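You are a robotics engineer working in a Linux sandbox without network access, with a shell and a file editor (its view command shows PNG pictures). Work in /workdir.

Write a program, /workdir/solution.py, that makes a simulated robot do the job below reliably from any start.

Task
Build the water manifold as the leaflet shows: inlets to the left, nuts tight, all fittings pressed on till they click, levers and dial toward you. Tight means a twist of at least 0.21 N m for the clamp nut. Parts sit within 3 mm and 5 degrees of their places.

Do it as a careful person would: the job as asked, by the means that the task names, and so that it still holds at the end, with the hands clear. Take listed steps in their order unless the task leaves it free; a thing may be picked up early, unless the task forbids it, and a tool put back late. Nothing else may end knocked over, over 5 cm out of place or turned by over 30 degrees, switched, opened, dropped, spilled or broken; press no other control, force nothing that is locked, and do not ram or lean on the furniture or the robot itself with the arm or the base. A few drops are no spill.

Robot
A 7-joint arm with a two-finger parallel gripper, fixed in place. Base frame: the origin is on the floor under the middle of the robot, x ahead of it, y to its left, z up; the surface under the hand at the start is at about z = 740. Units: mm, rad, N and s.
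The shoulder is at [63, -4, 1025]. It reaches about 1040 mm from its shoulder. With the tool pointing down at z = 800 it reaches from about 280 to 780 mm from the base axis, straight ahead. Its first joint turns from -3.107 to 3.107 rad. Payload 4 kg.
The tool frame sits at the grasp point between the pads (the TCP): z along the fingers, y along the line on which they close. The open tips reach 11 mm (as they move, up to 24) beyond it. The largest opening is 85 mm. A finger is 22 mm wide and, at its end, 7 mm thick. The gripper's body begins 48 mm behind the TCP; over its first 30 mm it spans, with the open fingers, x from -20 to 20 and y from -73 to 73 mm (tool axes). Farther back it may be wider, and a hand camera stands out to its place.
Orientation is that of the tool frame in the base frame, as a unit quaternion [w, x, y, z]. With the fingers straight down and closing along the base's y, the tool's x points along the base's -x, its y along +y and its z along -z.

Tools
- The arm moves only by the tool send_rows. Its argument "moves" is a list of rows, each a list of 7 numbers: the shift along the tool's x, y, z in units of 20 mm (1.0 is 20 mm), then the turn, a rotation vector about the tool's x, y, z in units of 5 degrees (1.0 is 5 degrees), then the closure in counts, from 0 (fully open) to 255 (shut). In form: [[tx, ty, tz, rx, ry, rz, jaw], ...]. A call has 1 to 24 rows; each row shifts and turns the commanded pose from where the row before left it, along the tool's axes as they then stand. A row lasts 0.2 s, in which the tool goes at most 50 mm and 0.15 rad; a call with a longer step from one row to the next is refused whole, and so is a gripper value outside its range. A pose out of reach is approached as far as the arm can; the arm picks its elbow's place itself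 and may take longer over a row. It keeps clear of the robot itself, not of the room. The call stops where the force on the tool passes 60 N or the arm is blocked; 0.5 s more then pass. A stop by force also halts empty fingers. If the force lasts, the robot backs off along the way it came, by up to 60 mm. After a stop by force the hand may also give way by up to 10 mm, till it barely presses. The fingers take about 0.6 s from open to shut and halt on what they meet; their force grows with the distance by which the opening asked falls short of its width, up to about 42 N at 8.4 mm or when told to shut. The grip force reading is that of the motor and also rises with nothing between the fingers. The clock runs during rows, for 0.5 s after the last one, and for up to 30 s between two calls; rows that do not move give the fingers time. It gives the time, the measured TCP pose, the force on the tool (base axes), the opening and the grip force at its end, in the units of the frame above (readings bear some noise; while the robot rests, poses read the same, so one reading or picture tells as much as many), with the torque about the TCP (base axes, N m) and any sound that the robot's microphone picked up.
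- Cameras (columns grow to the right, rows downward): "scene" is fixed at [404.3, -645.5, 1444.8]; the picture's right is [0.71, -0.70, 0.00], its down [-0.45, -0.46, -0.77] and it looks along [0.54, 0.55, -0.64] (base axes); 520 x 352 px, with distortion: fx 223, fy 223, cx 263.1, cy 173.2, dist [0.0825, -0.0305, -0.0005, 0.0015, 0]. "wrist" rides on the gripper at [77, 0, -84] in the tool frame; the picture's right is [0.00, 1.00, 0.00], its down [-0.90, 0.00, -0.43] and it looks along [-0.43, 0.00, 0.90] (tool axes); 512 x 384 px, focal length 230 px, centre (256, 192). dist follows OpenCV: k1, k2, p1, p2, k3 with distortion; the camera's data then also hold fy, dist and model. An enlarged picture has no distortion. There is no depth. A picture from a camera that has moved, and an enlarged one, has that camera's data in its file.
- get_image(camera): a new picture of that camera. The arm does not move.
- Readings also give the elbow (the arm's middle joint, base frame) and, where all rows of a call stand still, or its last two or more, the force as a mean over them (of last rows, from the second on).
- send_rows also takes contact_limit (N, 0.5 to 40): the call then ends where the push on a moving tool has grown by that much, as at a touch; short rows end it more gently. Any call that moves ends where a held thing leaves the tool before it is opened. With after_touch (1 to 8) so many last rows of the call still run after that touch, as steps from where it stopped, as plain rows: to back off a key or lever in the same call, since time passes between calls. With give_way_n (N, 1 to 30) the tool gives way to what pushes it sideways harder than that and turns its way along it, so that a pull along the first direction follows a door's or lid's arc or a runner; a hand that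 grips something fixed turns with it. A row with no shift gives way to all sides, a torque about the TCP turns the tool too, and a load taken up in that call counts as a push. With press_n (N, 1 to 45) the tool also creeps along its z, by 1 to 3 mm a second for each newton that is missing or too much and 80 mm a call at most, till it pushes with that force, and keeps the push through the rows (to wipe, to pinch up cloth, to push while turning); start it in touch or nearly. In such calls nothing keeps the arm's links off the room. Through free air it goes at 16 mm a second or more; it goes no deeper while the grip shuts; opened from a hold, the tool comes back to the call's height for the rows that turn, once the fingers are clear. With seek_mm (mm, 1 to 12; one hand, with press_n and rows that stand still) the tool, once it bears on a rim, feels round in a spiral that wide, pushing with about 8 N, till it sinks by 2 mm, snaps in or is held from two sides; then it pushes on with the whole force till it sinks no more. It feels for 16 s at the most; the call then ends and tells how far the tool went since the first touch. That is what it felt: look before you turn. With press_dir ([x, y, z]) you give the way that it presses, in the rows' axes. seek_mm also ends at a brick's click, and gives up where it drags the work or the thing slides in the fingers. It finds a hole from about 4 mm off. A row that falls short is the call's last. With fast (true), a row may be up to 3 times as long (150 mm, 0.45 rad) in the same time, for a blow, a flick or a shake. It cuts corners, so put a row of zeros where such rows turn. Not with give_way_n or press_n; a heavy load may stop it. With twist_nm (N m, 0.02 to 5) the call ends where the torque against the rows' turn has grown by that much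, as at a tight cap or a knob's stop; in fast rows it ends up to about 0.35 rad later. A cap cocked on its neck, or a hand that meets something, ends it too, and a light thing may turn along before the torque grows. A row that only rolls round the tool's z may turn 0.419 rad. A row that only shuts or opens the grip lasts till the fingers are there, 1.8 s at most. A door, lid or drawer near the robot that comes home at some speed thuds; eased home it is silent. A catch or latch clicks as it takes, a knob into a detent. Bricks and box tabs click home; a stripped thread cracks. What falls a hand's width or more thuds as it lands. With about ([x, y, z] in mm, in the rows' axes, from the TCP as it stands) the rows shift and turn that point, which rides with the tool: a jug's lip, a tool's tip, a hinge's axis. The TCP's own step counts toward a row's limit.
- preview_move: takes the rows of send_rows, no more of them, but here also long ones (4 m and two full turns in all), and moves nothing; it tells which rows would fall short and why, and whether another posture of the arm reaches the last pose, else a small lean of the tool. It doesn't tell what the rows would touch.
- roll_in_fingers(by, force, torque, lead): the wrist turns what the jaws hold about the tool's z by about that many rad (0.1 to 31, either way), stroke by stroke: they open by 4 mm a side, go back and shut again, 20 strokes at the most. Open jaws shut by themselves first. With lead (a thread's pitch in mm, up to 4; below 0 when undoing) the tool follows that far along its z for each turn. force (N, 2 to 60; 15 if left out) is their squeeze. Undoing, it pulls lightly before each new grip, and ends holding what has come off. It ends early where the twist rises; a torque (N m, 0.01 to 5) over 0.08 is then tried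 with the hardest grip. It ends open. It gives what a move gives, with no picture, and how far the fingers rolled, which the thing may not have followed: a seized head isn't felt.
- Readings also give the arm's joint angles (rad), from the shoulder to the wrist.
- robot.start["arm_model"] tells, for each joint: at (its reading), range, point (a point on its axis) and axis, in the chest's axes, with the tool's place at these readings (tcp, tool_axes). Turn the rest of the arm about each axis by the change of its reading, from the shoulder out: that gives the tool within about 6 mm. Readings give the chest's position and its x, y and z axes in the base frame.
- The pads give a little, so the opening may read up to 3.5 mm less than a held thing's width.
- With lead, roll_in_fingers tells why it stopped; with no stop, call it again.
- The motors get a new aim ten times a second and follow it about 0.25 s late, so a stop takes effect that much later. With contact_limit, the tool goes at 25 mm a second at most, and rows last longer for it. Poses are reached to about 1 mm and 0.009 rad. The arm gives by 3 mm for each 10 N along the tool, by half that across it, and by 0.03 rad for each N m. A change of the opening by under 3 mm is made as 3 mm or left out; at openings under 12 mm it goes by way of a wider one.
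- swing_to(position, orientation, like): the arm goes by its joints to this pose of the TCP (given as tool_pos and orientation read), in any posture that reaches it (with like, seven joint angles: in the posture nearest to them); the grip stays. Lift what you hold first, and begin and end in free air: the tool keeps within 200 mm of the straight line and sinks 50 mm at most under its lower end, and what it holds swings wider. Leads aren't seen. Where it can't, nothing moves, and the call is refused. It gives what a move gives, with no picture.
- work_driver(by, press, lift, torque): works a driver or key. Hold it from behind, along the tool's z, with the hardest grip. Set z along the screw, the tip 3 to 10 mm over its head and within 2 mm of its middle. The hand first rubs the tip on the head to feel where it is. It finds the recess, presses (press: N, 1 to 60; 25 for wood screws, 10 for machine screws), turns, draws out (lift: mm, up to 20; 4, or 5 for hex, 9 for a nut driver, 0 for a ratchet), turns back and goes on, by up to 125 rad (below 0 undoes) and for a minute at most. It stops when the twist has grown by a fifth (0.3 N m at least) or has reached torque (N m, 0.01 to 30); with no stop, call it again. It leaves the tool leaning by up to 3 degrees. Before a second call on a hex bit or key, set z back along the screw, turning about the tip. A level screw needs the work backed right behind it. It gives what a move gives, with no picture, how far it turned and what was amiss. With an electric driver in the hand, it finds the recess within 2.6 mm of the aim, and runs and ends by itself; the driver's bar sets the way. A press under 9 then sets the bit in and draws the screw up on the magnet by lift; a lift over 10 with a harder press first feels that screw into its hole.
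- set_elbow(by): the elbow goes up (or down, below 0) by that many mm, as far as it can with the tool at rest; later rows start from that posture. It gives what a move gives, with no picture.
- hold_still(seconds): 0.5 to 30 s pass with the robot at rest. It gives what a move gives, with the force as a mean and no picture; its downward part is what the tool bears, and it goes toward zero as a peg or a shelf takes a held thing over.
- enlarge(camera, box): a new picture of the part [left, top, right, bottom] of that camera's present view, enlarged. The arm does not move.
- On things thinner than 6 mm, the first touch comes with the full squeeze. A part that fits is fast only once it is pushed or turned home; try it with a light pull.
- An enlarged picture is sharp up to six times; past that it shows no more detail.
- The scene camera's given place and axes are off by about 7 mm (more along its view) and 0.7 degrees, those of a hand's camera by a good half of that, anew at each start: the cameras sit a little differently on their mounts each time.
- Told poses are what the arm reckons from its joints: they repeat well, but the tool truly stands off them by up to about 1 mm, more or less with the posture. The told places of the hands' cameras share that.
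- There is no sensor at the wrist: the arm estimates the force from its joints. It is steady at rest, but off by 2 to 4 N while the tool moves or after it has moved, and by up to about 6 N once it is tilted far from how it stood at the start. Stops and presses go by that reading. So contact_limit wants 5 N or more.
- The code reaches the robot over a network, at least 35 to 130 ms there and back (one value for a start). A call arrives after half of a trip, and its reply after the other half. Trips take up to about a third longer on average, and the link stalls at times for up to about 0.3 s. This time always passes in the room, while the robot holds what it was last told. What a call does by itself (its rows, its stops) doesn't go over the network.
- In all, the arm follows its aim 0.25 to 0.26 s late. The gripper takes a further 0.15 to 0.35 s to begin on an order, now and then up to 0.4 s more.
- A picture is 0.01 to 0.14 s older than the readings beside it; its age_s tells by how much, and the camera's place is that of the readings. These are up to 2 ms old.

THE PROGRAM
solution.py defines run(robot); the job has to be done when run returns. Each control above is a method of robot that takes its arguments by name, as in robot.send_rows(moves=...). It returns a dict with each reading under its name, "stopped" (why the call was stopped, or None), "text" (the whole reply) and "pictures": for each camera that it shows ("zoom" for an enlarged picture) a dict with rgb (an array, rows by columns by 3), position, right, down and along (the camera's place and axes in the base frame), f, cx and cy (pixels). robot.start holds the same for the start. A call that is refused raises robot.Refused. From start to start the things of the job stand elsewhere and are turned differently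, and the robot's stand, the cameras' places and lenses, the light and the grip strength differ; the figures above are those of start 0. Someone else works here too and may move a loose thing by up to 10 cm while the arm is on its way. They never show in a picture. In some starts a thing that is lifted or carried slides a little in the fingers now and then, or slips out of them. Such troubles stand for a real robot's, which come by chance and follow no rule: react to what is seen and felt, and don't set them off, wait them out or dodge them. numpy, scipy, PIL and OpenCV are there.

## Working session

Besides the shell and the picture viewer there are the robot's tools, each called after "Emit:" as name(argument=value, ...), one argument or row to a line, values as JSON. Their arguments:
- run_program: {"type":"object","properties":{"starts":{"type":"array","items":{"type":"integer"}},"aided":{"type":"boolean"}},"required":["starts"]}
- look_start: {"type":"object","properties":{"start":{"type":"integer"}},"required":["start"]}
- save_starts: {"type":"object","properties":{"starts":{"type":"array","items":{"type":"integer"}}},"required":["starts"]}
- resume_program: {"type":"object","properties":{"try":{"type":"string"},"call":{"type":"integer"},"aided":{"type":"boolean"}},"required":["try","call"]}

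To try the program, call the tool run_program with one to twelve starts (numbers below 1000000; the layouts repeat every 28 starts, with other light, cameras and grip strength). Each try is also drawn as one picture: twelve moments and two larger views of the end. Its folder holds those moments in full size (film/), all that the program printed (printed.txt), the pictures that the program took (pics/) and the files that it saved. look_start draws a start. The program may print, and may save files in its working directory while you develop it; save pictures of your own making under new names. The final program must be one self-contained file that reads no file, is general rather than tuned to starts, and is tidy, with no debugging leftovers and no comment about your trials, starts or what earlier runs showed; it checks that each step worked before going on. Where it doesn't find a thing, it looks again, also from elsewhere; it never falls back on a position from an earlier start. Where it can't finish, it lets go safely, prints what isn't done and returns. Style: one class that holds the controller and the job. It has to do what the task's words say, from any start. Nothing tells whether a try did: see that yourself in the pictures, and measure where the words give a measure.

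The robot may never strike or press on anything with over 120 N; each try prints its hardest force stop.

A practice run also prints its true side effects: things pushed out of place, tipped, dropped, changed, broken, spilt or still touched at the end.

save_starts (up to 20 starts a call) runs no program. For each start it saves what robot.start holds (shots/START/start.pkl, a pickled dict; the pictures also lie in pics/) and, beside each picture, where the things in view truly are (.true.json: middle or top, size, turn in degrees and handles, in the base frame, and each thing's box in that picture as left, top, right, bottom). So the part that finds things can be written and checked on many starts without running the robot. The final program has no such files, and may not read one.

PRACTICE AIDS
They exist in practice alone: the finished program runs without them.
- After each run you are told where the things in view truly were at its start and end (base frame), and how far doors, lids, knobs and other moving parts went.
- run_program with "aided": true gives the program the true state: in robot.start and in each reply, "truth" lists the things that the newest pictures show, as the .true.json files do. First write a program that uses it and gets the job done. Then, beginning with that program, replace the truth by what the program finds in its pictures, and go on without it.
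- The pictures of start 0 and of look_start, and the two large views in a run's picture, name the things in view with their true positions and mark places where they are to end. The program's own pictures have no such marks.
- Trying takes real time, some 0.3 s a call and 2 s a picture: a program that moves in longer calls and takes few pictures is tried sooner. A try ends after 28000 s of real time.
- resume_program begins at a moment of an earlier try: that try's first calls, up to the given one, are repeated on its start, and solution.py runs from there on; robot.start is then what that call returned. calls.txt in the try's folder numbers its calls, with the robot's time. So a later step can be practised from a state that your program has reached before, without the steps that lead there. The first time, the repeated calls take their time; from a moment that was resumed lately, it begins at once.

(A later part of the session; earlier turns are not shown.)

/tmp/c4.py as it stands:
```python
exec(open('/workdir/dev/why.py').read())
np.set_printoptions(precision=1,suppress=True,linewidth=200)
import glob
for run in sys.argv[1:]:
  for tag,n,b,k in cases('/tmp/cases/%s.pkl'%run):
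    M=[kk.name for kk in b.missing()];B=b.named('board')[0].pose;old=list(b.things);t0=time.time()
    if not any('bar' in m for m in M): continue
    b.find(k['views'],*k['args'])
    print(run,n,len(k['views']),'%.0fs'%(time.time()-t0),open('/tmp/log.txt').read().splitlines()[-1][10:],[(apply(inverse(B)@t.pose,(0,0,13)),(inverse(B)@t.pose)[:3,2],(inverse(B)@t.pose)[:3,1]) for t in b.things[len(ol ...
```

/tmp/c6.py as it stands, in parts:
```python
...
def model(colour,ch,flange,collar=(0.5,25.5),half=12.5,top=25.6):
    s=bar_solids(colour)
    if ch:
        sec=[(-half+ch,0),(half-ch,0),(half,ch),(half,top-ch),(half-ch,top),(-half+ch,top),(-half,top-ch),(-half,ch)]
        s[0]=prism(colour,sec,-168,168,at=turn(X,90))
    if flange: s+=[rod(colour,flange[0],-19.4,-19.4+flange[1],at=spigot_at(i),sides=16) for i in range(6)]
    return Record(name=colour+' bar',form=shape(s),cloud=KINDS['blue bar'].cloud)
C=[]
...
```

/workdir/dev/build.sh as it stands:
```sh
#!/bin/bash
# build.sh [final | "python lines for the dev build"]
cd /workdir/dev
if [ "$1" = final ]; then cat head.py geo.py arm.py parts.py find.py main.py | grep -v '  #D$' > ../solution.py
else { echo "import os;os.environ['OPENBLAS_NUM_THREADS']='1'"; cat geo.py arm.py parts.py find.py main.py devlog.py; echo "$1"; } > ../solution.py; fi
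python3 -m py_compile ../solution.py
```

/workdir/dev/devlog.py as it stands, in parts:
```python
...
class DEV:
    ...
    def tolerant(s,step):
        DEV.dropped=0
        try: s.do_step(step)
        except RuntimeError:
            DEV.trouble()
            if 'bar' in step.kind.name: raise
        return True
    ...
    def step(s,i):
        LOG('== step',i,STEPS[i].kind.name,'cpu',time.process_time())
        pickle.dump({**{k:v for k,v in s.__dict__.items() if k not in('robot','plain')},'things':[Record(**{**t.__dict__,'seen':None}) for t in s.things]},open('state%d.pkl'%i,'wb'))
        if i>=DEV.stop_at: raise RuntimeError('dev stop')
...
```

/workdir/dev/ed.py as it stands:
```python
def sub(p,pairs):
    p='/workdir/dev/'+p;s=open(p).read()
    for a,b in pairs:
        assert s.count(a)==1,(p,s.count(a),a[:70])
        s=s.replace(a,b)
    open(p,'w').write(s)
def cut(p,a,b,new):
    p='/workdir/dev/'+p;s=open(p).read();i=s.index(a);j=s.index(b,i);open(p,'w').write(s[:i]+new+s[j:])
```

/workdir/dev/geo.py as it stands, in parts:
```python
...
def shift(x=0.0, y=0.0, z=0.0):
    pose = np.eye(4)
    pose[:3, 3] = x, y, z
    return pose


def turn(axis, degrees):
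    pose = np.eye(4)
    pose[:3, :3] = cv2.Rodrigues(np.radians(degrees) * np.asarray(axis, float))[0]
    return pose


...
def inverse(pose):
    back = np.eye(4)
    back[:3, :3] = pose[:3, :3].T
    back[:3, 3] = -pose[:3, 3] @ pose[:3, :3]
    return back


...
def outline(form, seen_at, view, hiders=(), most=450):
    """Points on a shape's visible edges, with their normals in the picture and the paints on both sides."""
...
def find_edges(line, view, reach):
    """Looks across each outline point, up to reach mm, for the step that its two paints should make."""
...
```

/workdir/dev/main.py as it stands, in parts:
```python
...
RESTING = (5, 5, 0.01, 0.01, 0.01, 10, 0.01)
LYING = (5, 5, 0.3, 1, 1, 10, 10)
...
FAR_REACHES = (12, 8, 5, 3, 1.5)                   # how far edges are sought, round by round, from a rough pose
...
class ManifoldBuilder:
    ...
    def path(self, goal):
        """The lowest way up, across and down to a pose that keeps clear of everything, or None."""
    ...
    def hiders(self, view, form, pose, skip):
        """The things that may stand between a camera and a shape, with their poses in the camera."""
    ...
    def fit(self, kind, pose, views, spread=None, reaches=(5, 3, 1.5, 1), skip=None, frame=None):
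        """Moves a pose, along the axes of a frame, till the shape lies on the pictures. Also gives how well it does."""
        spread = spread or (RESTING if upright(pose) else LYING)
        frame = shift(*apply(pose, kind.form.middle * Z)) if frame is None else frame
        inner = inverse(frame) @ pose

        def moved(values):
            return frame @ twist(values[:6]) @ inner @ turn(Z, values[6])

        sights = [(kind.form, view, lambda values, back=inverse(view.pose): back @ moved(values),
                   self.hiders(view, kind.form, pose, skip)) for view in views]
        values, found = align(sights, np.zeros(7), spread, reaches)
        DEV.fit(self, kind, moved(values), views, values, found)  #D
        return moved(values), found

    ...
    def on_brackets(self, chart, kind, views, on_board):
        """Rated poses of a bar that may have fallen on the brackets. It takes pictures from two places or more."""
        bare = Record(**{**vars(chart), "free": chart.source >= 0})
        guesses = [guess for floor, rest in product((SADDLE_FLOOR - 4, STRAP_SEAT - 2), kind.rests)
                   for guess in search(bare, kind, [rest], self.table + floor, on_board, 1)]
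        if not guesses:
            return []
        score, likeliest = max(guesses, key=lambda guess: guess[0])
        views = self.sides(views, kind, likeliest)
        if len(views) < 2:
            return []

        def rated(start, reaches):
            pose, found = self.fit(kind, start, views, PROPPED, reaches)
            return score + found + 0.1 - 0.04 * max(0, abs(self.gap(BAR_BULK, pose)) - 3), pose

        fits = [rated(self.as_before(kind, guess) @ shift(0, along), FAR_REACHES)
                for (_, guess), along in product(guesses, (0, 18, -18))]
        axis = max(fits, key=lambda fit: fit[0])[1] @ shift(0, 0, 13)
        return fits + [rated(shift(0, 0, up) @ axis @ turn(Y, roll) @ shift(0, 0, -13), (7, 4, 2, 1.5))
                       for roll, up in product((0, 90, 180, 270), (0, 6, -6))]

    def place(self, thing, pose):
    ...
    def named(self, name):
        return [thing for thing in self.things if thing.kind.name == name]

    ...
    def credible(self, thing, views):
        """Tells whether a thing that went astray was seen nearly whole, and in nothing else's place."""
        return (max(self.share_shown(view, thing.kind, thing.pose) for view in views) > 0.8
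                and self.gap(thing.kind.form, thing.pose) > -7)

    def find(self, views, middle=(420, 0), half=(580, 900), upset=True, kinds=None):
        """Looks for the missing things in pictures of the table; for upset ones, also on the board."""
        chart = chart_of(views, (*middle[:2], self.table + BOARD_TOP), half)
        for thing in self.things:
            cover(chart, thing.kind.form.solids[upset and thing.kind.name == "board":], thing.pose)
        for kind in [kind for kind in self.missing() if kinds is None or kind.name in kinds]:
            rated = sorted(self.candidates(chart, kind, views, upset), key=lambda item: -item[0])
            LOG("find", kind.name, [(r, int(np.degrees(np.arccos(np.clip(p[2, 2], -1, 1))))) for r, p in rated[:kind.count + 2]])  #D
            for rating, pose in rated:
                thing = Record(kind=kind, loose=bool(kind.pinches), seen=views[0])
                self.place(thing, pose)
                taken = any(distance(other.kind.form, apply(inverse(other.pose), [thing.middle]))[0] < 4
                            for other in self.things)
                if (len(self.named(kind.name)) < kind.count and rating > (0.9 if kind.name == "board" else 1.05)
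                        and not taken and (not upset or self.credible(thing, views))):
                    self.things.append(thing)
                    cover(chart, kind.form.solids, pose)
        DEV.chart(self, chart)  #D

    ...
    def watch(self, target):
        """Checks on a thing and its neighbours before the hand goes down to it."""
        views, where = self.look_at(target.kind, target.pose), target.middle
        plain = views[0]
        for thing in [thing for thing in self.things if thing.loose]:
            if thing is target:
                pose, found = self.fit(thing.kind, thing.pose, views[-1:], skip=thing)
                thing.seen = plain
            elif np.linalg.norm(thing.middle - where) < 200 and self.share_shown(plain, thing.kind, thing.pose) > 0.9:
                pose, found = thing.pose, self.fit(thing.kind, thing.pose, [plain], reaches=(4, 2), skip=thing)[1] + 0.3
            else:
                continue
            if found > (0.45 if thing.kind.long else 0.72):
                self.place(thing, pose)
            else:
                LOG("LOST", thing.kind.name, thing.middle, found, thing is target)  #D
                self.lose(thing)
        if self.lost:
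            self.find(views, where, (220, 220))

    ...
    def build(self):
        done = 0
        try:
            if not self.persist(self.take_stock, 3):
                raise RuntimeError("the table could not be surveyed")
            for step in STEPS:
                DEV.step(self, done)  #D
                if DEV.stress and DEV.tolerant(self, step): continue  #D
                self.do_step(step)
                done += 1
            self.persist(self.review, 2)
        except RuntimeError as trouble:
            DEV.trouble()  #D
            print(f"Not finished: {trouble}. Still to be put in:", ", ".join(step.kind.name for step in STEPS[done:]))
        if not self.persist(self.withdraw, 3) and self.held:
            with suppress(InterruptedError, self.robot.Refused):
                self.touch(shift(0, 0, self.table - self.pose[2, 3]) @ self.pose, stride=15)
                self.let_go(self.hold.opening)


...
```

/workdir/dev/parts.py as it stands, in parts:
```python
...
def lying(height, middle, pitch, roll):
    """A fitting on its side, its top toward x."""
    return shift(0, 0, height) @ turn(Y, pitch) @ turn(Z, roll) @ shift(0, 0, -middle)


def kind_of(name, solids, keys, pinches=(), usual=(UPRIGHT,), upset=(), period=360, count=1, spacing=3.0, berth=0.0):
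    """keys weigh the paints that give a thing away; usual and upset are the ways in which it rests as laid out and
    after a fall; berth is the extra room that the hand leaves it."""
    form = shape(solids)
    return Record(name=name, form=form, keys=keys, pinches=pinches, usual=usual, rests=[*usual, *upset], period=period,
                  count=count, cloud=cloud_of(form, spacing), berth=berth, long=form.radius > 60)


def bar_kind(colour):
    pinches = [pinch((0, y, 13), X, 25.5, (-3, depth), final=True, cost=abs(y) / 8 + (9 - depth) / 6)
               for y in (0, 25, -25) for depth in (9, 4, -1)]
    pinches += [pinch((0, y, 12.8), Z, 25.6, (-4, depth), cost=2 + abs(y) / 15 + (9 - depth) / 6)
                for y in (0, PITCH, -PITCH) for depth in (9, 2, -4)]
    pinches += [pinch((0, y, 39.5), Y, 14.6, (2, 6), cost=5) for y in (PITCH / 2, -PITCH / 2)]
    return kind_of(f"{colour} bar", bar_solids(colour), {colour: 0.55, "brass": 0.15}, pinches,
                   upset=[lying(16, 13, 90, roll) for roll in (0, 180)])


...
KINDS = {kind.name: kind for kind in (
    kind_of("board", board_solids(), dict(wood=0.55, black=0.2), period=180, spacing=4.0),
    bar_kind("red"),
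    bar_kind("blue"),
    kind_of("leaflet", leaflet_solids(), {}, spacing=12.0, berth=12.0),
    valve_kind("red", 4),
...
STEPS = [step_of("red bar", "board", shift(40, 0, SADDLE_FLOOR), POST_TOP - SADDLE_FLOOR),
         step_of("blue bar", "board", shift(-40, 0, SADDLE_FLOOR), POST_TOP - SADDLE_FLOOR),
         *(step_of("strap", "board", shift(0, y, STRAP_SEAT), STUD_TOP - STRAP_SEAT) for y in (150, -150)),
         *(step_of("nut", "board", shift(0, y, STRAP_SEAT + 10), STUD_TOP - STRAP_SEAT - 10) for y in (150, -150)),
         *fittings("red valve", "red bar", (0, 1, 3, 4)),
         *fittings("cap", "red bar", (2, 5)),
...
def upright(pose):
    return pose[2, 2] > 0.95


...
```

View /tmp/a.png

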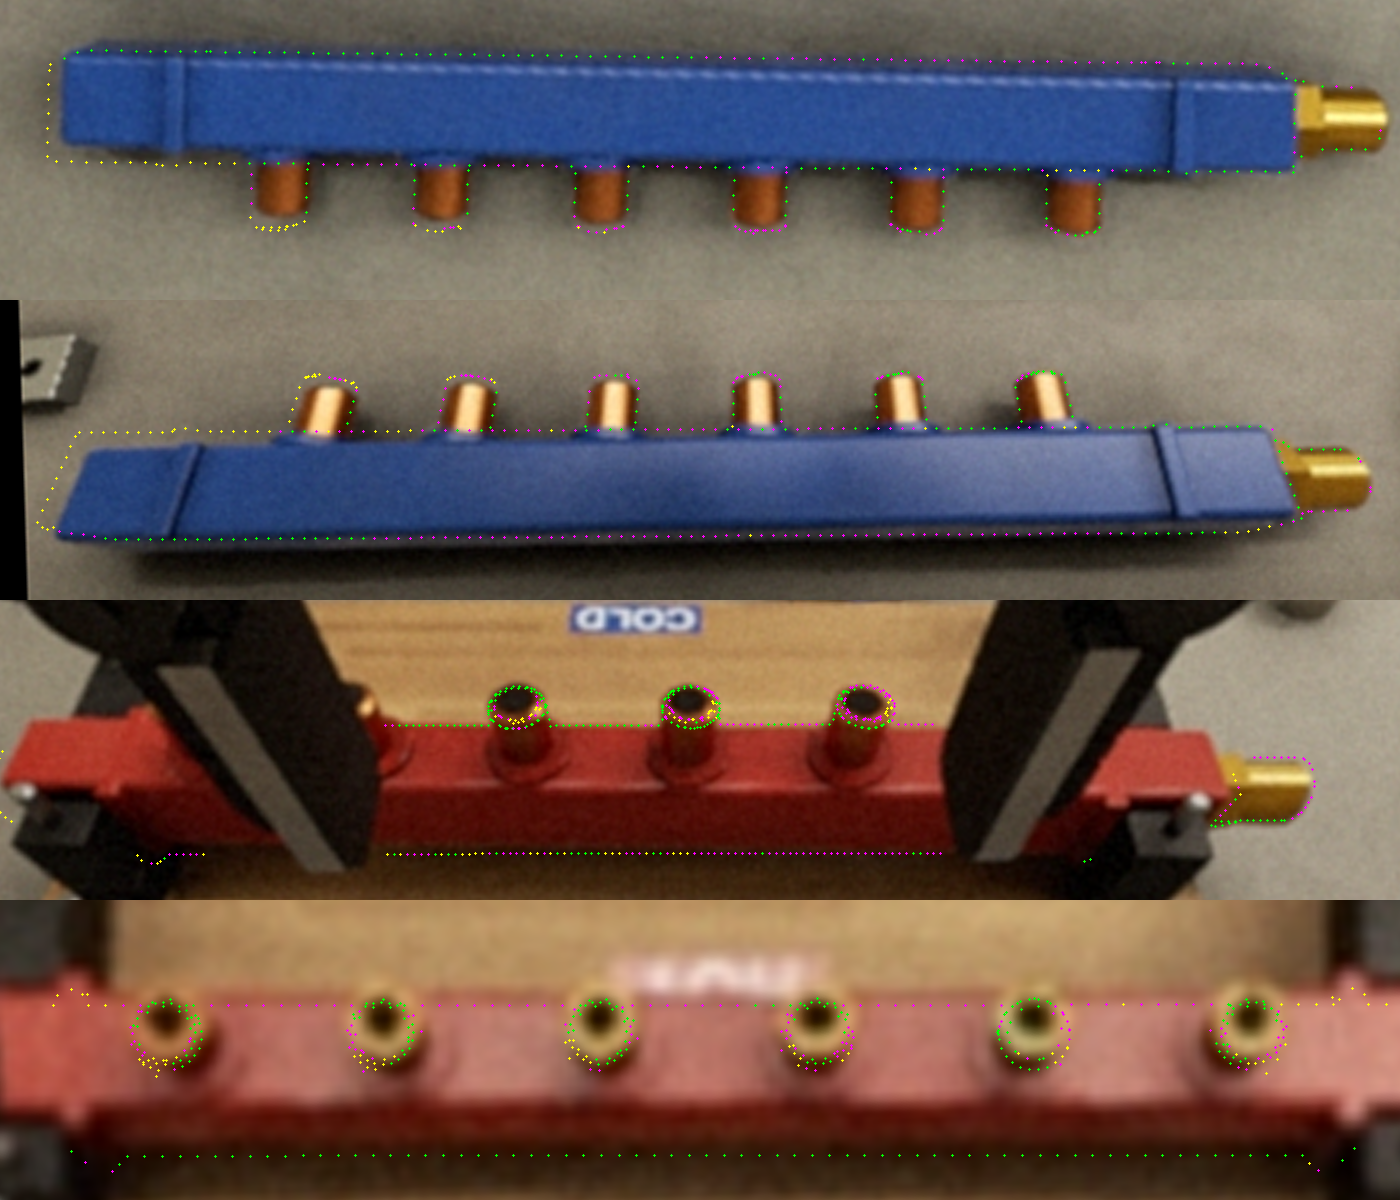

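```bash
cd /workdir; cp /tmp/c6.py /tmp/c8.py; cat >> /tmp/c8.py <<'EOF'
for args in ((0,0),(0,(10.5,2)),(1.5,(10.5,2))):
  kb=model('blue',*args)
  for dz in (-4,-2,0,2):
    print(args,dz,np.array([b.fit(kb,shift(0,0,dz)@p,V,RESTING,FAR_REACHES+(1,))[1] for b,V,p,sp,_ in C]))
EOF
timeout 500 python3 /tmp/c8.py
```

```text
(0, 0) -4 [0.6  0.49 0.58 0.55 0.66 0.4  0.56 0.55 0.57]
(0, 0) -2 [0.66 0.56 0.62 0.47 0.63 0.44 0.62 0.71 0.58]
(0, 0) 0 [0.7  0.59 0.69 0.4  0.61 0.43 0.61 0.8  0.59]
(0, 0) 2 [0.72 0.56 0.7  0.43 0.59 0.45 0.61 0.7  0.62]
(0, (10.5, 2)) -4 [0.57 0.5  0.61 0.5  0.69 0.42 0.55 0.57 0.59]
(0, (10.5, 2)) -2 [0.61 0.6  0.66 0.55 0.68 0.46 0.64 0.73 0.59]
(0, (10.5, 2)) 0 [0.66 0.62 0.73 0.45 0.65 0.58 0.62 0.82 0.59]
(0, (10.5, 2)) 2 [0.67 0.6  0.73 0.44 0.62 0.53 0.63 0.74 0.59]
(1.5, (10.5, 2)) -4 [0.51 0.52 0.52 0.59 0.67 0.46 0.53 0.54 0.59]
(1.5, (10.5, 2)) -2 [0.58 0.62 0.58 0.59 0.66 0.44 0.65 0.72 0.58]
(1.5, (10.5, 2)) 0 [0.66 0.67 0.61 0.57 0.65 0.4  0.63 0.83 0.58]
(1.5, (10.5, 2)) 2 [0.66 0.6  0.64 0.5  0.62 0.42 0.65 0.74 0.59]
```

```bash
cd /workdir; cp /tmp/c6.py /tmp/c7.py; cat >> /tmp/c7.py <<'EOF'
ims=[]
for i,dz in ((3,0),(3,-3.5),(5,0),(5,-3.5),(6,0)):
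    b,V,p,sp,W=C[i];kind=KINDS['blue bar'];sk=None
    p,f=b.fit(kind,shift(0,0,dz)@p,V,RESTING,FAR_REACHES+(1,),skip=sk);v=V[0]
    line=outline(kind.form,inverse(v.pose)@p,v,b.hiders(v,kind.form,p,sk));o,w=find_edges(line,v,1)
    c=line.pixels.mean(0);d=np.linalg.svd(line.pixels-c,full_matrices=False)[2][0];s=1400/np.ptp((line.pixels-c)@d)/1.05
    R=s*np.array([d,(-d[1],d[0])]);M=np.c_[R,(700,130)-R@c]
    im=cv2.warpAffine(v.rgb,M,(1400,260),flags=cv2.INTER_CUBIC)
    for q,oo,ww,sc in zip(line.pixels,o,w,line.scale): cv2.circle(im,tuple(np.round(M@np.r_[q,1]).astype(int)),1,(0,255,0) if ww>.1 and abs(oo)<max(.7*sc,1) else (255,0,255) if ww>.1 else (255,255,0),-1)
    ims.append(im);print(f,v.pose[:3,3],p[:3,3])
cv2.imwrite('/tmp/a.png',np.vstack(ims)[...,::-1])
EOF
timeout 500 python3 /tmp/c7.py
```

```text
0.39520958083832336 [ 452.11  322.59 1215.57] [514.66 364.68 755.36]
0.5565749235474006 [ 452.11  322.59 1215.57] [514.31 365.28 751.86]
0.4318766066838046 [654.31  23.71 953.69] [629.84  -3.21 755.76]
0.3862433862433862 [654.31  23.71 953.69] [627.85  -2.13 752.26]
0.6097087378640776 [565.99 308.8  947.98] [515.7  369.37 739.36]
```

View /tmp/a.png

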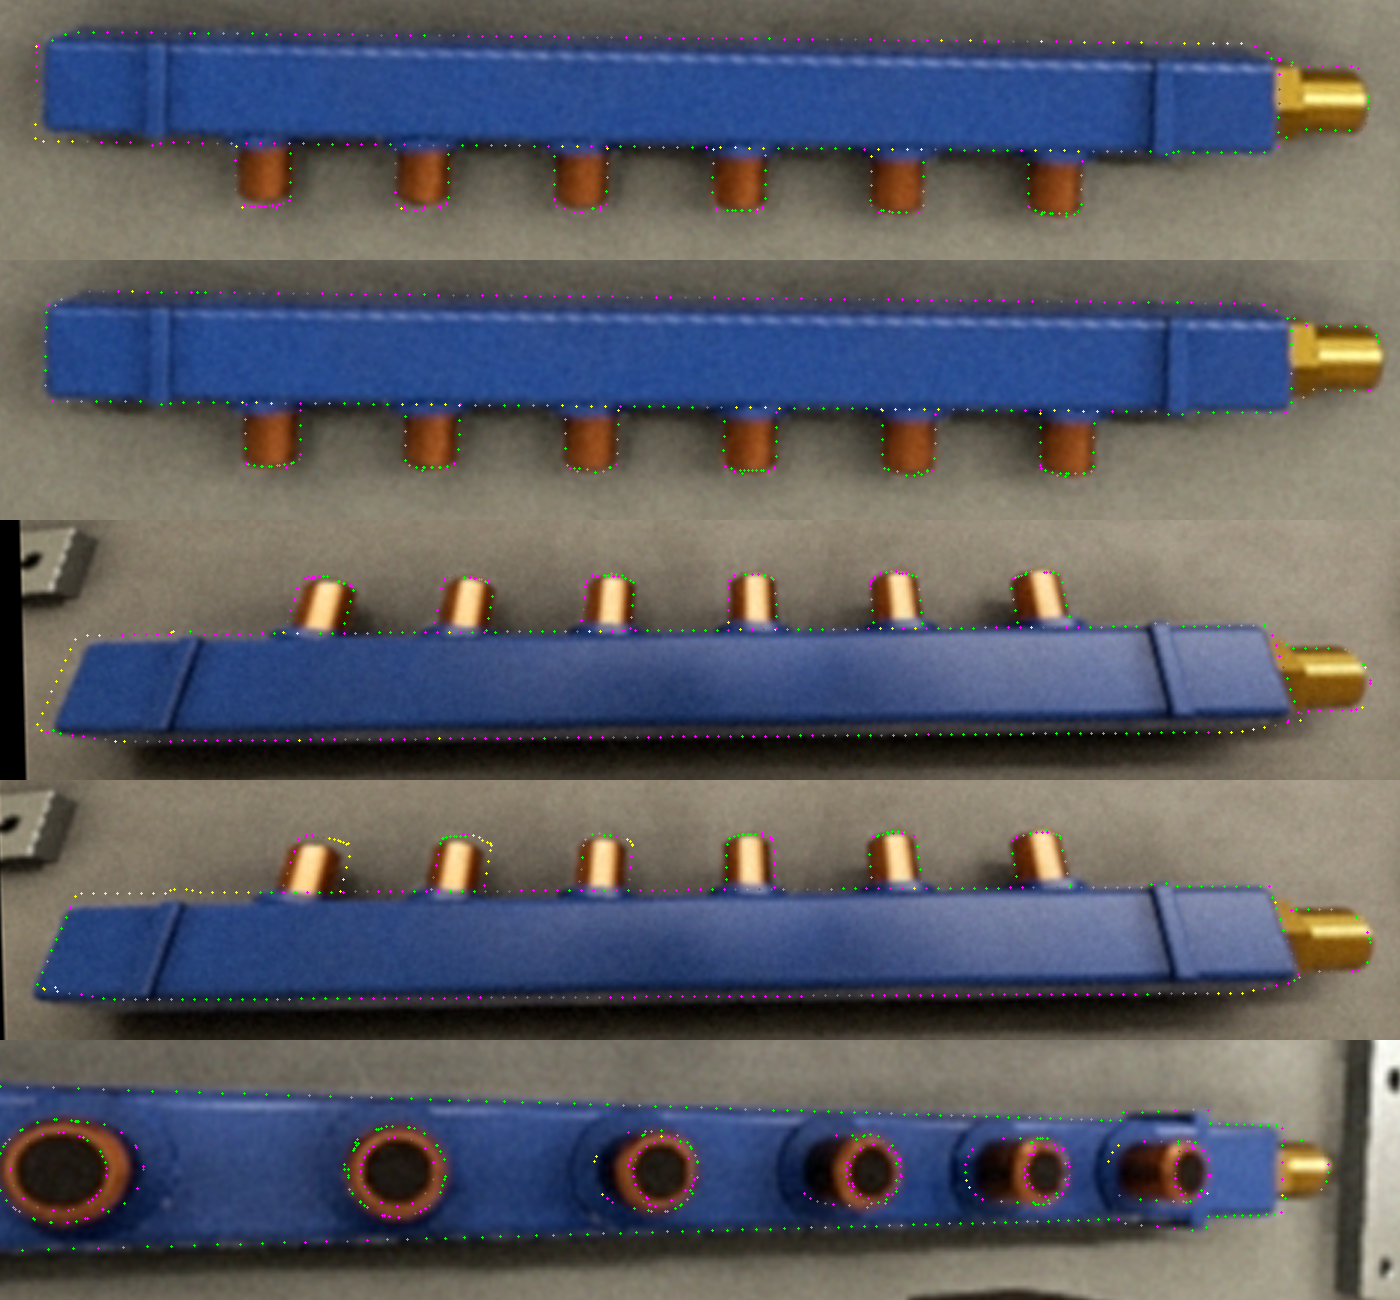

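```bash
cd /workdir; python3 - <<'EOF'
import sys;sys.path.insert(0,'dev')
from ed import *
sub('parts.py',[('lying(16, 13, 90, roll)','lying(14.5, 13, 90, roll)')])
sub('main.py',[
('''        return fits + [rated(shift(0, 0, up) @ axis @ turn(Y, roll) @ shift(0, 0, -13), (7, 4, 2, 1.5))
                       for roll, up in product((0, 90, 180, 270), (0, 6, -6))]
''','''        rolled = [axis @ turn(Y, roll) @ shift(0, 0, -13) for roll in (0, 90, 180, 270)]
        return fits + [rated(shift(0, 0, up) @ pose, (7, 4, 2, 1.5))
                       for pose in rolled if pose[2, 2] > -0.6 for up in (0, 6, -6)]
'''),
('(RESTING if upright(pose) else LYING)','(RESTING if upright(pose) or kind.long else LYING)'),
('''                if (len(self.named(kind.name)) < kind.count and rating > (0.9 if kind.name == "board" else 1.05)
                        and not taken and (not upset or self.credible(thing, views))):
''','''                if (len(self.named(kind.name)) < kind.count and rating > kind.needs and not taken
                        and (not upset or self.credible(thing, views))):
'''),
('''            if found > (0.45 if thing.kind.long else 0.72):
''','''            if found > (0.72 if not thing.kind.long else 0.45 if upright(thing.pose) else 0.32):
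'''),
('''                DEV.step(self, done)  #D
                if DEV.stress and DEV.tolerant(self, step): continue  #D
''','''                DEV.step(self, [s is step for s in STEPS].index(True))  #D
                if DEV.stress and DEV.tolerant(self, step): continue  #D
'''),
])
sub('parts.py',[('''period=360, count=1, spacing=3.0, berth=0.0):
    """keys weigh the paints that give a thing away; usual and upset are the ways in which it rests as laid out and
    after a fall; berth is the extra room that the hand leaves it."""''','''period=360, count=1, spacing=3.0, berth=0.0,
            needs=1.05):
    """keys weigh the paints that give a thing away, and needs is the rating at which it counts as found; usual and
    upset are the ways in which it rests as laid out and after a fall; berth is the extra room that the hand leaves it."""'''),
('berth=berth, long','berth=berth, needs=needs, long'),
('period=180, spacing=4.0)','period=180, spacing=4.0, needs=0.9)'),
('''for roll in (0, 180)])''','''for roll in (0, 180)], needs=1.0)'''),
])
EOF
dev/build.sh; (timeout 550 python3 /tmp/c4.py 033_start60 033_start62 033_start48 033_start52 033_start54 > /tmp/o1.txt 2>&1 &) ; timeout 550 python3 /tmp/c4.py 033_start64 032_start62 033_start55 033_start67 > /tmp/o2.txt 2>&1; sleep 15; cat /tmp/o1.txt /tmp/o2.txt | sed 's/array//g;s/ind blue bar//;s/  */ /g'
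```

```text
033_start60 86 3 5s ((0.85 89) (0.83 89) (0.78 90)) []
033_start60 90 6 9s ((1.37 100) (1.34 100) (1.31 100)) [(([ 17.6, -22.6, 64. ]), ([-1. , -0. , -0.2]), ([-0., 1., 0.]))]
033_start60 94 9 11s ((0.97 84) (0.96 86) (0.96 85)) []
033_start60 120 15 6s ((0.73 85) (0.72 89) (0.71 89)) []
033_start60 148 18 11s ((1.41 101) (1.38 101) (1.38 100)) [(([ 17.4, -21.8, 66.4]), ([-1. , -0. , -0.2]), ([-0., 1., -0.]))]
033_start62 90 3 5s ((0.99 96) (0.86 89) (0.82 96)) []
033_start62 94 6 9s ((1.23 90) (1.23 90) (1.22 89)) [(([-40.1, 0.1, 34.8]), ([-1., 0., -0.]), ([ 0., 1., -0.]))]
033_start62 98 9 12s ((1.38 87) (1.37 87) (1.36 87)) [(([-40.5, 0.2, 34.6]), ([-1., 0., 0.]), ([0., 1., 0.]))]
033_start62 126 15 6s ((0.78 81) (0.73 89) (0.65 89)) []
033_start62 154 18 11s ((1.26 89) (1.26 86) (1.25 89)) [(([-40.8, 0.5, 34.1]), ([-1., 0., 0.]), ([ 0., 1., -0.]))]
033_start48 90 3 5s ((1.43 89) (1.01 90) (0.89 0)) [(([135.9, 14.9, 14.5]), ([1., 0., 0.]), ([-0., 1., 0.]))]
033_start48 111 1 5s ((1.11 0) (1.08 0) (1.01 0)) [(([116.1, -29.4, 13. ]), ([ 0., -0., 1.]), ([-0., 1., 0.]))]
033_start52 123 3 5s ((1.22 86) (1.22 89) (0.86 0)) [(([189.2, 17.7, 12.3]), ([1. , 0.3, 0.1]), ([-0.3, 1. , 0. ]))]
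033_start54 105 3 6s ((1.12 90) (0.81 90) (0.80 0)) [(([123.6, -5.7, 14.5]), ([ 1., -0., -0.]), ([ 0., 1., -0.]))]
033_start54 128 1 5s ((1.11 0) (0.95 0) (0.95 0)) [(([114.9, -3. , 13. ]), ([0., 0., 1.]), ([ 0., 1., -0.]))]
033_start64 92 3 5s ((0.78 89) (0.77 89) (0.77 89)) []
033_start64 96 6 9s ((1.39 99) (1.38 99) (1.38 100)) [(([18.5, -8.9, 63.2]), ([-1. , 0. , -0.2]), ([ 0., 1., -0.]))]
033_start64 102 9 11s ((1.21 84) (1.20 84) (1.18 85)) [(([17.7, -8.2, 61.7]), ([-1. , 0. , 0.1]), ([ 0., 1., -0.]))]
033_start64 128 15 7s ((1.00 101) (0.96 89) (0.70 89)) []
033_start64 156 18 7s ((0.73 95) (0.59 89) (0.57 90)) []
032_start62 82 3 5s ((0.73 97) (0.71 89) (0.60 90)) []
032_start62 107 15 10s ((0.90 97) (0.89 97) (0.89 98)) []
032_start62 135 18 12s ((1.05 90) (1.05 90) (1.05 90)) [(([ 18.4, -11. , 62.2]), ([-1., 0., -0.]), ([0., 1., 0.]))]
033_start55 119 3 5s ((1.20 90) (1.15 92) (0.96 89)) [(([172.2, -4.1, 14.5]), ([-1., -0., -0.]), ([-0., 1., 0.]))]
033_start55 121 1 5s ((0.99 89) (0.98 97) (0.84 89)) []
033_start55 125 3 5s ((1.15 83) (1.05 90) (0.88 90)) [(([172.6, -3.8, 13.8]), ([-1. , -0. , 0.1]), ([-0., 1., 0.]))]
033_start55 148 1 5s ((0.92 90) (0.92 90) (0.61 89)) []
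033_start55 154 3 5s ((1.25 89) (0.98 90) (0.93 89)) [(([157.4, -2.8, 14.5]), ([-1., -0., 0.]), ([-0., 1., 0.]))]
033_start55 156 1 5s ((0.98 97) (0.95 90) (0.81 89)) []
033_start55 160 3 5s ((1.20 89) (0.90 90) (0.88 95)) [(([158.6, -3.1, 14.5]), ([-1., -0., -0.]), ([-0., 1., 0.]))]
033_start55 182 1 5s ((0.96 0) (0.92 0) (0.88 0)) []
033_start55 188 3 5s ((1.23 0) (1.00 89) (0.95 90)) [(([154. , -3.4, 13. ]), ([ 0., -0., 1.]), ([-0.1, 1. , 0. ]))]
033_start67 94 3 5s ((1.18 89) (0.96 98) (0.89 90)) [(([104.9, 9.1, 14.5]), ([ 1. , -0.1, -0. ]), ([ 0.1, 1. , -0. ]))]
033_start67 118 1 5s ((1.23 0) (1.13 0) (1.11 0)) [(([117.9, 7.6, 13. ]), ([ 0., -0., 1.]), ([0.1, 1. , 0. ]))]
```

```bash
cd /workdir; grep -n "plan strap\|down\|TROUBLE\|LOST\|find\|FORCED" runs/033_start48/log.txt | sed -n 8,40p | cut -c1-170; echo; tail -22 runs/033_start55/log.txt | cut -c1-190; ls runs/033_start55/*.pkl
```

```text
9:#46 73s p20 find nut ((1.69 0) (1.60 0) (0.97 0) (0.91 0))
10:#46 73s p20 find cap ((1.50 0) (1.33 0) (0.84 0) (0.72 0))
11:#46 73s p20 find strap ((1.58 0) (1.25 0) (0.94 0) (0.91 0))
24:#83 141s p24 FORCED blue bar 95.77 [20.4 19.2 132.7]
25:#83 141s p24 TROUBLE InterruptedError() ((persist 1755) (advance 1735) (drop 1853))
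26:#90 150s p27 find blue bar ((1.39 89) (1.05 89) (1.03 90))
30:#111 186s p29 LOST blue bar [381.7 490.3 762.4] 0.16 True
31:#111 186s p29 find blue bar ((1.08 0) (1.08 0) (1.03 0))
40:#136 228s p32 plan strap [653.3 392.9 745.0] mount yaw -1 lean 0 w 37 q [0.4 -0.2 0.9 -1.5]
41:#141 234s p34 plan strap [653.4 393.1 745.0] mount yaw -2 lean 0 w 37 q [0.2 -0.2 1.6 -0.6]
57:#182 309s p38 TROUBLE InterruptedError() ((move 810) (send 800) (<genexpr> 800) (call 783))
58:#188 315s p41 find strap ((0.77 0) (0.70 7) (0.67 0) (0.67 0))
59:#192 319s p44 find strap ((0.71 0) (0.70 0) (0.69 0) (0.68 0))
60:#196 323s p47 find strap ((0.87 0) (0.77 9) (0.76 0) (0.75 0))
61:#196 323s p47 plan strap [189.1 781.2 745.0] (to [400.0 580.0 740.0] up) yaw 42 lean 25 w 37 q [-0.0 -0.0 0.8 0.1]
62:#200 330s p49 plan strap [188.9 781.5 745.0] (to [400.0 580.0 740.0] up) yaw 42 lean 25 w 37 q [0.2 0.1 0.9 -0.9]
65:#214 354s p51 down [0.3 0.0 0.5] [0.6 -0.1 0.2] [-0.2 0.3 1.5]
66:#217 358s p51 plan strap [400.0 580.0 745.0] mount yaw 119 lean 0 w 37 q [-0.6 0.0 1.0 1.2]
67:#221 361s p53 plan strap [399.5 579.9 745.0] mount yaw 120 lean 0 w 37 q [-0.3 0.3 1.4 1.0]
83:#266 436s p59 TROUBLE InterruptedError() ((advance 1739) (put_in 1691) (enter 1581) (aim 1560))
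85:#273 446s p61 down [0.0 0.1 0.1] [-0.3 -0.5 -0.4] [0.1 0.3 0.6]
86:#276 449s p61 plan strap [400.0 580.0 745.0] mount yaw 0 lean 0 w 37 q [0.3 -0.0 1.1 -1.1]
87:#280 452s p63 plan strap [399.3 579.1 745.0] mount yaw 0 lean 0 w 37 q [0.2 -0.2 1.4 -1.0]
103:#318 518s p69 TROUBLE InterruptedError() ((advance 1739) (put_in 1691) (enter 1581) (aim 1560))
105:#326 532s p71 down [0.4 0.2 0.1] [0.2 0.1 7.5] [0.1 -0.8 2.8]
106:#329 535s p71 plan strap [440.0 540.0 745.0] mount yaw 119 lean 0 w 37 q [-0.5 0.2 1.2 1.1]
107:#333 538s p73 plan strap [440.5 540.3 745.0] mount yaw 120 lean 0 w 37 q [-0.4 0.3 1.3 1.0]
111:#345 555s p75 TROUBLE InterruptedError() ((advance 1739) (put_in 1691) (enter 1581) (aim 1560))
113:#353 568s p77 down [-0.0 -0.0 0.0] [0.7 0.6 3.0] [-0.5 1.0 6.1]
114:#358 574s p77 plan strap [440.5 540.3 745.0] mount yaw 120 lean 0 w 37 q [-0.4 0.3 1.4 1.0]
115:#360 574s p79 plan strap [440.6 540.3 745.0] mount yaw 120 lean 0 w 37 q [-0.4 0.3 1.4 1.0]
119:#373 592s p81 TROUBLE InterruptedError() ((advance 1739) (put_in 1691) (enter 1581) (aim 1560))
121:#381 605s p83 down [0.0 -0.1 -0.2] [0.4 0.5 3.0] [1.1 -0.6 4.5]

#1127 1963s p227 plan gauge [460.0 -340.0 751.1] (to [460.0 -340.0 739.8] up) yaw 210 lean 35 w 55 q [0.3 0.0 1.1 -1.5]
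#1131 1967s p229 plan gauge [460.7 -339.5 750.9] (to [460.0 -340.0 739.8] up) yaw 208 lean 35 w 55 q [0.0 -0.7 1.0 -0.9]
#1138 1977s p229 pick gauge 40.00 [0.7 -0.1 0.4 -0.1 -0.3 0.1]
#1144 1986s p231 grasp gauge [1.4 0.9 1.9 0.5 2.6 0.8] 0.95
#1147 1991s p231 down [0.3 -0.0 0.1] [-0.0 -0.0 0.1] [0.2 0.6 0.8]
#1150 1994s p231 plan gauge [460.0 -340.0 773.3] mount yaw -30 lean 0 w 32 q [0.4 0.5 1.3 -2.2]
#1156 2003s p233 plan gauge [460.3 -338.9 773.3] mount yaw -30 lean 0 w 32 q [-0.3 0.2 1.0 -0.0]
#1163 2012s p233 pick gauge 17.70 [0.1 0.3 1.0 0.0 -0.3 -0.1]
#1170 2022s p235 grasp gauge [0.3 0.2 0.7 -0.1 -0.4 -0.0] 0.79
#1170 2022s p235 aim gauge [418.6 -19.7 792.6] [-0.7 2.2 0.0] 0.59
#1177 2032s p235 enter gauge (0 0) 15.31 16.00 [0.2 0.0] [1.1 0.0 7.3]
#1179 2033s p235   > send_rows None (heard: snap) [-1.4 -2.2 16.8]
#1179 2033s p235 press 26 3 -0.51 [0.4 -2.3 16.9] True
#1186 2039s p237 inspect gauge [-0.4 0.2 6.0 -0.0 -0.3 0.1] 0.73
#1189 2042s p239 inspect red valve [0.3 -0.1 1.3 -0.1 -0.0 1.0] 0.81
#1192 2044s p241 inspect red valve [0.2 0.1 1.8 -0.1 -0.0 0.2] 0.82
#1195 2046s p243 inspect red valve [0.1 0.1 2.4 -0.1 -0.0 0.8] 0.83
#1198 2049s p245 inspect red valve [0.1 0.2 2.0 0.0 -0.1 0.4] 0.81
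#1201 2052s p247 inspect blue valve [0.1 0.1 4.2 0.0 -0.2 1.5] 0.90
#1204 2054s p249 inspect blue valve [-0.3 0.4 4.7 0.1 -0.3 0.7] 0.87
#1207 2056s p251 inspect blue valve [-0.8 0.4 4.6 0.1 -0.2 1.3] 0.85
#1210 2059s p253 inspect blue valve [0.0 -0.2 0.6 -0.1 -0.2 1.1] 0.90
runs/033_start55/rec.pkl
runs/033_start55/state0.pkl
```

```bash
cd /workdir; for d in runs/02[0-9]_* runs/03[0-2]_*; do [ -f $d/log.txt ] || continue; n=$(grep -c "== step" $d/log.txt); grep -n " DROP " $d/log.txt | while IFS=: read ln rest; do p=$(head -$ln $d/log.txt | grep " plan " | tail -1 | sed 's/.*\] \(mount\|(to\).*/\1/;s/.*(to.*/stage/' | cut -c1-20); k=$(head -$ln $d/log.txt | grep -c " pick "); t0=$(head -$ln $d/log.txt | grep " pick " | tail -1 | cut -d' ' -f2); echo "$(basename $d) steps$n pick#$k at $t0 $p $rest" | cut -c1-150; done; done; echo; for r in 027 029 032; do ls -d runs/${r}_* | wc -l; done
```

```text
024_start19 steps17 pick#1 at 81s mount #50 84s p21 DROP red bar [652.1 173.3 866.8]
024_start19 steps17 pick#11 at 842s stage #336 845s p75 DROP red valve [335.2 528.2 862.8]
024_start19 steps17 pick#17 at 1057s stage #488 1060s p104 DROP red valve [587.8 469.9 866.8]
024_start19 steps17 pick#24 at 1458s stage #797 1485s p163 DROP blue valve [638.0 -95.5 921.1]
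024_start19 steps17 pick#25 at 1508s stage #815 1511s p168 DROP blue valve [733.6 -102.9 865.5]
024_start19 steps17 pick#44 at 2142s stage #1255 2143s p255 DROP blue valve [536.4 -206.1 796.0]
025_start5 steps18 pick#10 at 867s stage #402 870s p123 DROP red valve [591.9 309.2 864.6]
025_start5 steps18 pick#15 at 1047s stage #531 1049s p146 DROP red valve [450.3 346.4 866.9]
026_start2 steps18 pick#15 at 1025s stage #480 1031s p94 DROP red valve [555.3 552.1 857.3]
026_start2 steps18 pick#26 at 1485s stage #816 1490s p151 DROP blue valve [439.0 -289.1 903.6]
026_start2 steps18 pick#30 at 1646s stage #932 1652s p170 DROP blue valve [494.6 -280.6 869.1]
026_start7 steps17 pick#7 at 687s stage #243 688s p70 DROP red valve [448.1 388.0 796.2]
026_start7 steps17 pick#13 at 920s stage #422 923s p99 DROP red valve [362.2 501.1 867.3]
026_start7 steps17 pick#14 at 943s stage #439 946s p104 DROP red valve [489.3 483.2 867.5]
026_start7 steps17 pick#15 at 970s stage #458 976s p109 DROP red valve [449.8 431.5 922.3]
026_start8 steps18 pick#7 at 677s stage #233 687s p53 DROP red valve [621.4 -40.4 884.8]
026_start8 steps18 pick#10 at 797s stage #319 800s p68 DROP red valve [541.7 206.6 865.8]
027_start10 steps10 pick#11 at 799s stage #318 801s p72 DROP red valve [102.2 551.4 865.3]
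027_start10 steps10 pick#12 at 820s stage #339 830s p79 DROP red valve [153.5 545.4 798.5]
027_start10 steps10 pick#13 at 852s stage #357 855s p84 DROP red valve [189.5 545.9 863.1]
027_start10 steps10 pick#17 at 991s stage #461 995s p103 DROP red valve [188.1 568.4 966.4]
027_start12 steps18 pick#1 at 114s mount #83 116s p39 DROP red bar [627.9 -52.2 798.4]
027_start12 steps18 pick#11 at 868s stage #380 869s p96 DROP red valve [370.6 284.7 792.5]
027_start12 steps18 pick#27 at 1541s stage #884 1544s p181 DROP blue valve [358.4 -402.3 862.5]
027_start13 steps18 pick#13 at 920s stage #406 930s p82 DROP red valve [472.6 295.6 882.7]
027_start13 steps18 pick#19 at 1163s mount #576 1168s p111 DROP cap [450.8 384.3 930.9]
027_start13 steps18 pick#34 at 1836s stage #1034 1839s p188 DROP blue valve [532.5 -286.8 863.7]
027_start13 steps18 pick#35 at 1860s stage #1058 1875s p195 DROP blue valve [506.2 -282.9 829.3]
027_start14 steps18 pick#12 at 873s stage #382 876s p80 DROP red valve [714.2 49.1 863.3]
027_start15 steps18 pick#4 at 223s stage #157 224s p52 DROP red valve [411.6 580.7 792.4]
027_start15 steps18 pick#13 at 951s stage #423 957s p101 DROP red valve [585.3 432.2 798.5]
027_start16 steps18 pick#12 at 879s stage #371 889s p78 DROP red valve [476.1 321.5 798.2]
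027_start7 steps18 pick#7 at 665s stage #216 667s p52 DROP red valve [452.2 386.7 863.5]
027_start7 steps18 pick#20 at 1183s stage #605 1185s p117 DROP blue valve [644.9 -8.3 793.6]
027_start7 steps18 pick#34 at 1768s stage #1006 1769s p186 DROP gauge [394.7 -182.3 791.2]
028_start25 steps18 pick#14 at 787s stage #444 790s p136 DROP red valve [623.9 114.6 830.4]
029_start50 steps7 pick#10 at 759s stage #306 760s p84 DROP red valve [233.0 327.4 792.6]
029_start52 steps4 pick#5 at 220s stage #157 223s p40 DROP strap [769.4 191.6 831.5]
029_start54 steps18 pick#29 at 1566s stage #868 1571s p168 DROP blue valve [621.5 67.1 833.3]
029_start55 steps2 pick#2 at 109s mount #77 113s p24 DROP blue bar [438.4 -0.1 876.0]
029_start58 steps18 pick#8 at 704s stage #245 713s p58 DROP red valve [702.5 141.0 846.4]
032_start61 steps18 pick#10 at 877s stage #395 886s p92 DROP red valve [622.4 42.7 845.9]
032_start61 steps18 pick#11 at 911s stage #414 918s p97 DROP red valve [590.1 -41.3 836.4]
032_start62 steps2 pick#2 at 134s mount #75 138s p24 DROP blue bar [341.1 410.8 877.0]
032_start64 steps18 pick#23 at 1381s stage #772 1382s p142 DROP blue valve [417.1 -392.6 792.7]
032_start65 steps18 pick#13 at 927s stage #394 930s p82 DROP red valve [177.9 703.0 855.9]
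032_start65 steps18 pick#26 at 1495s stage #805 1503s p149 DROP blue valve [164.6 452.8 890.7]
032_start68 steps18 pick#6 at 280s mount #193 284s p44 DROP strap [551.0 -244.1 860.1]
032_start68 steps18 pick#15 at 981s stage #450 984s p91 DROP red valve [483.2 160.3 830.1]
032_start70 steps18 pick#1 at 102s mount #55 105s p21 DROP red bar [629.9 -193.3 831.9]
032_start70 steps18 pick#20 at 1297s mount #654 1300s p123 DROP cap [673.7 264.5 888.9]
032_start70 steps18 pick#27 at 1581s stage #849 1584s p158 DROP blue valve [618.6 -146.4 876.8]
032_start70 steps18 pick#36 at 1944s stage #1101 1947s p203 DROP blue valve [487.5 -634.7 829.2]

12
12
12
```

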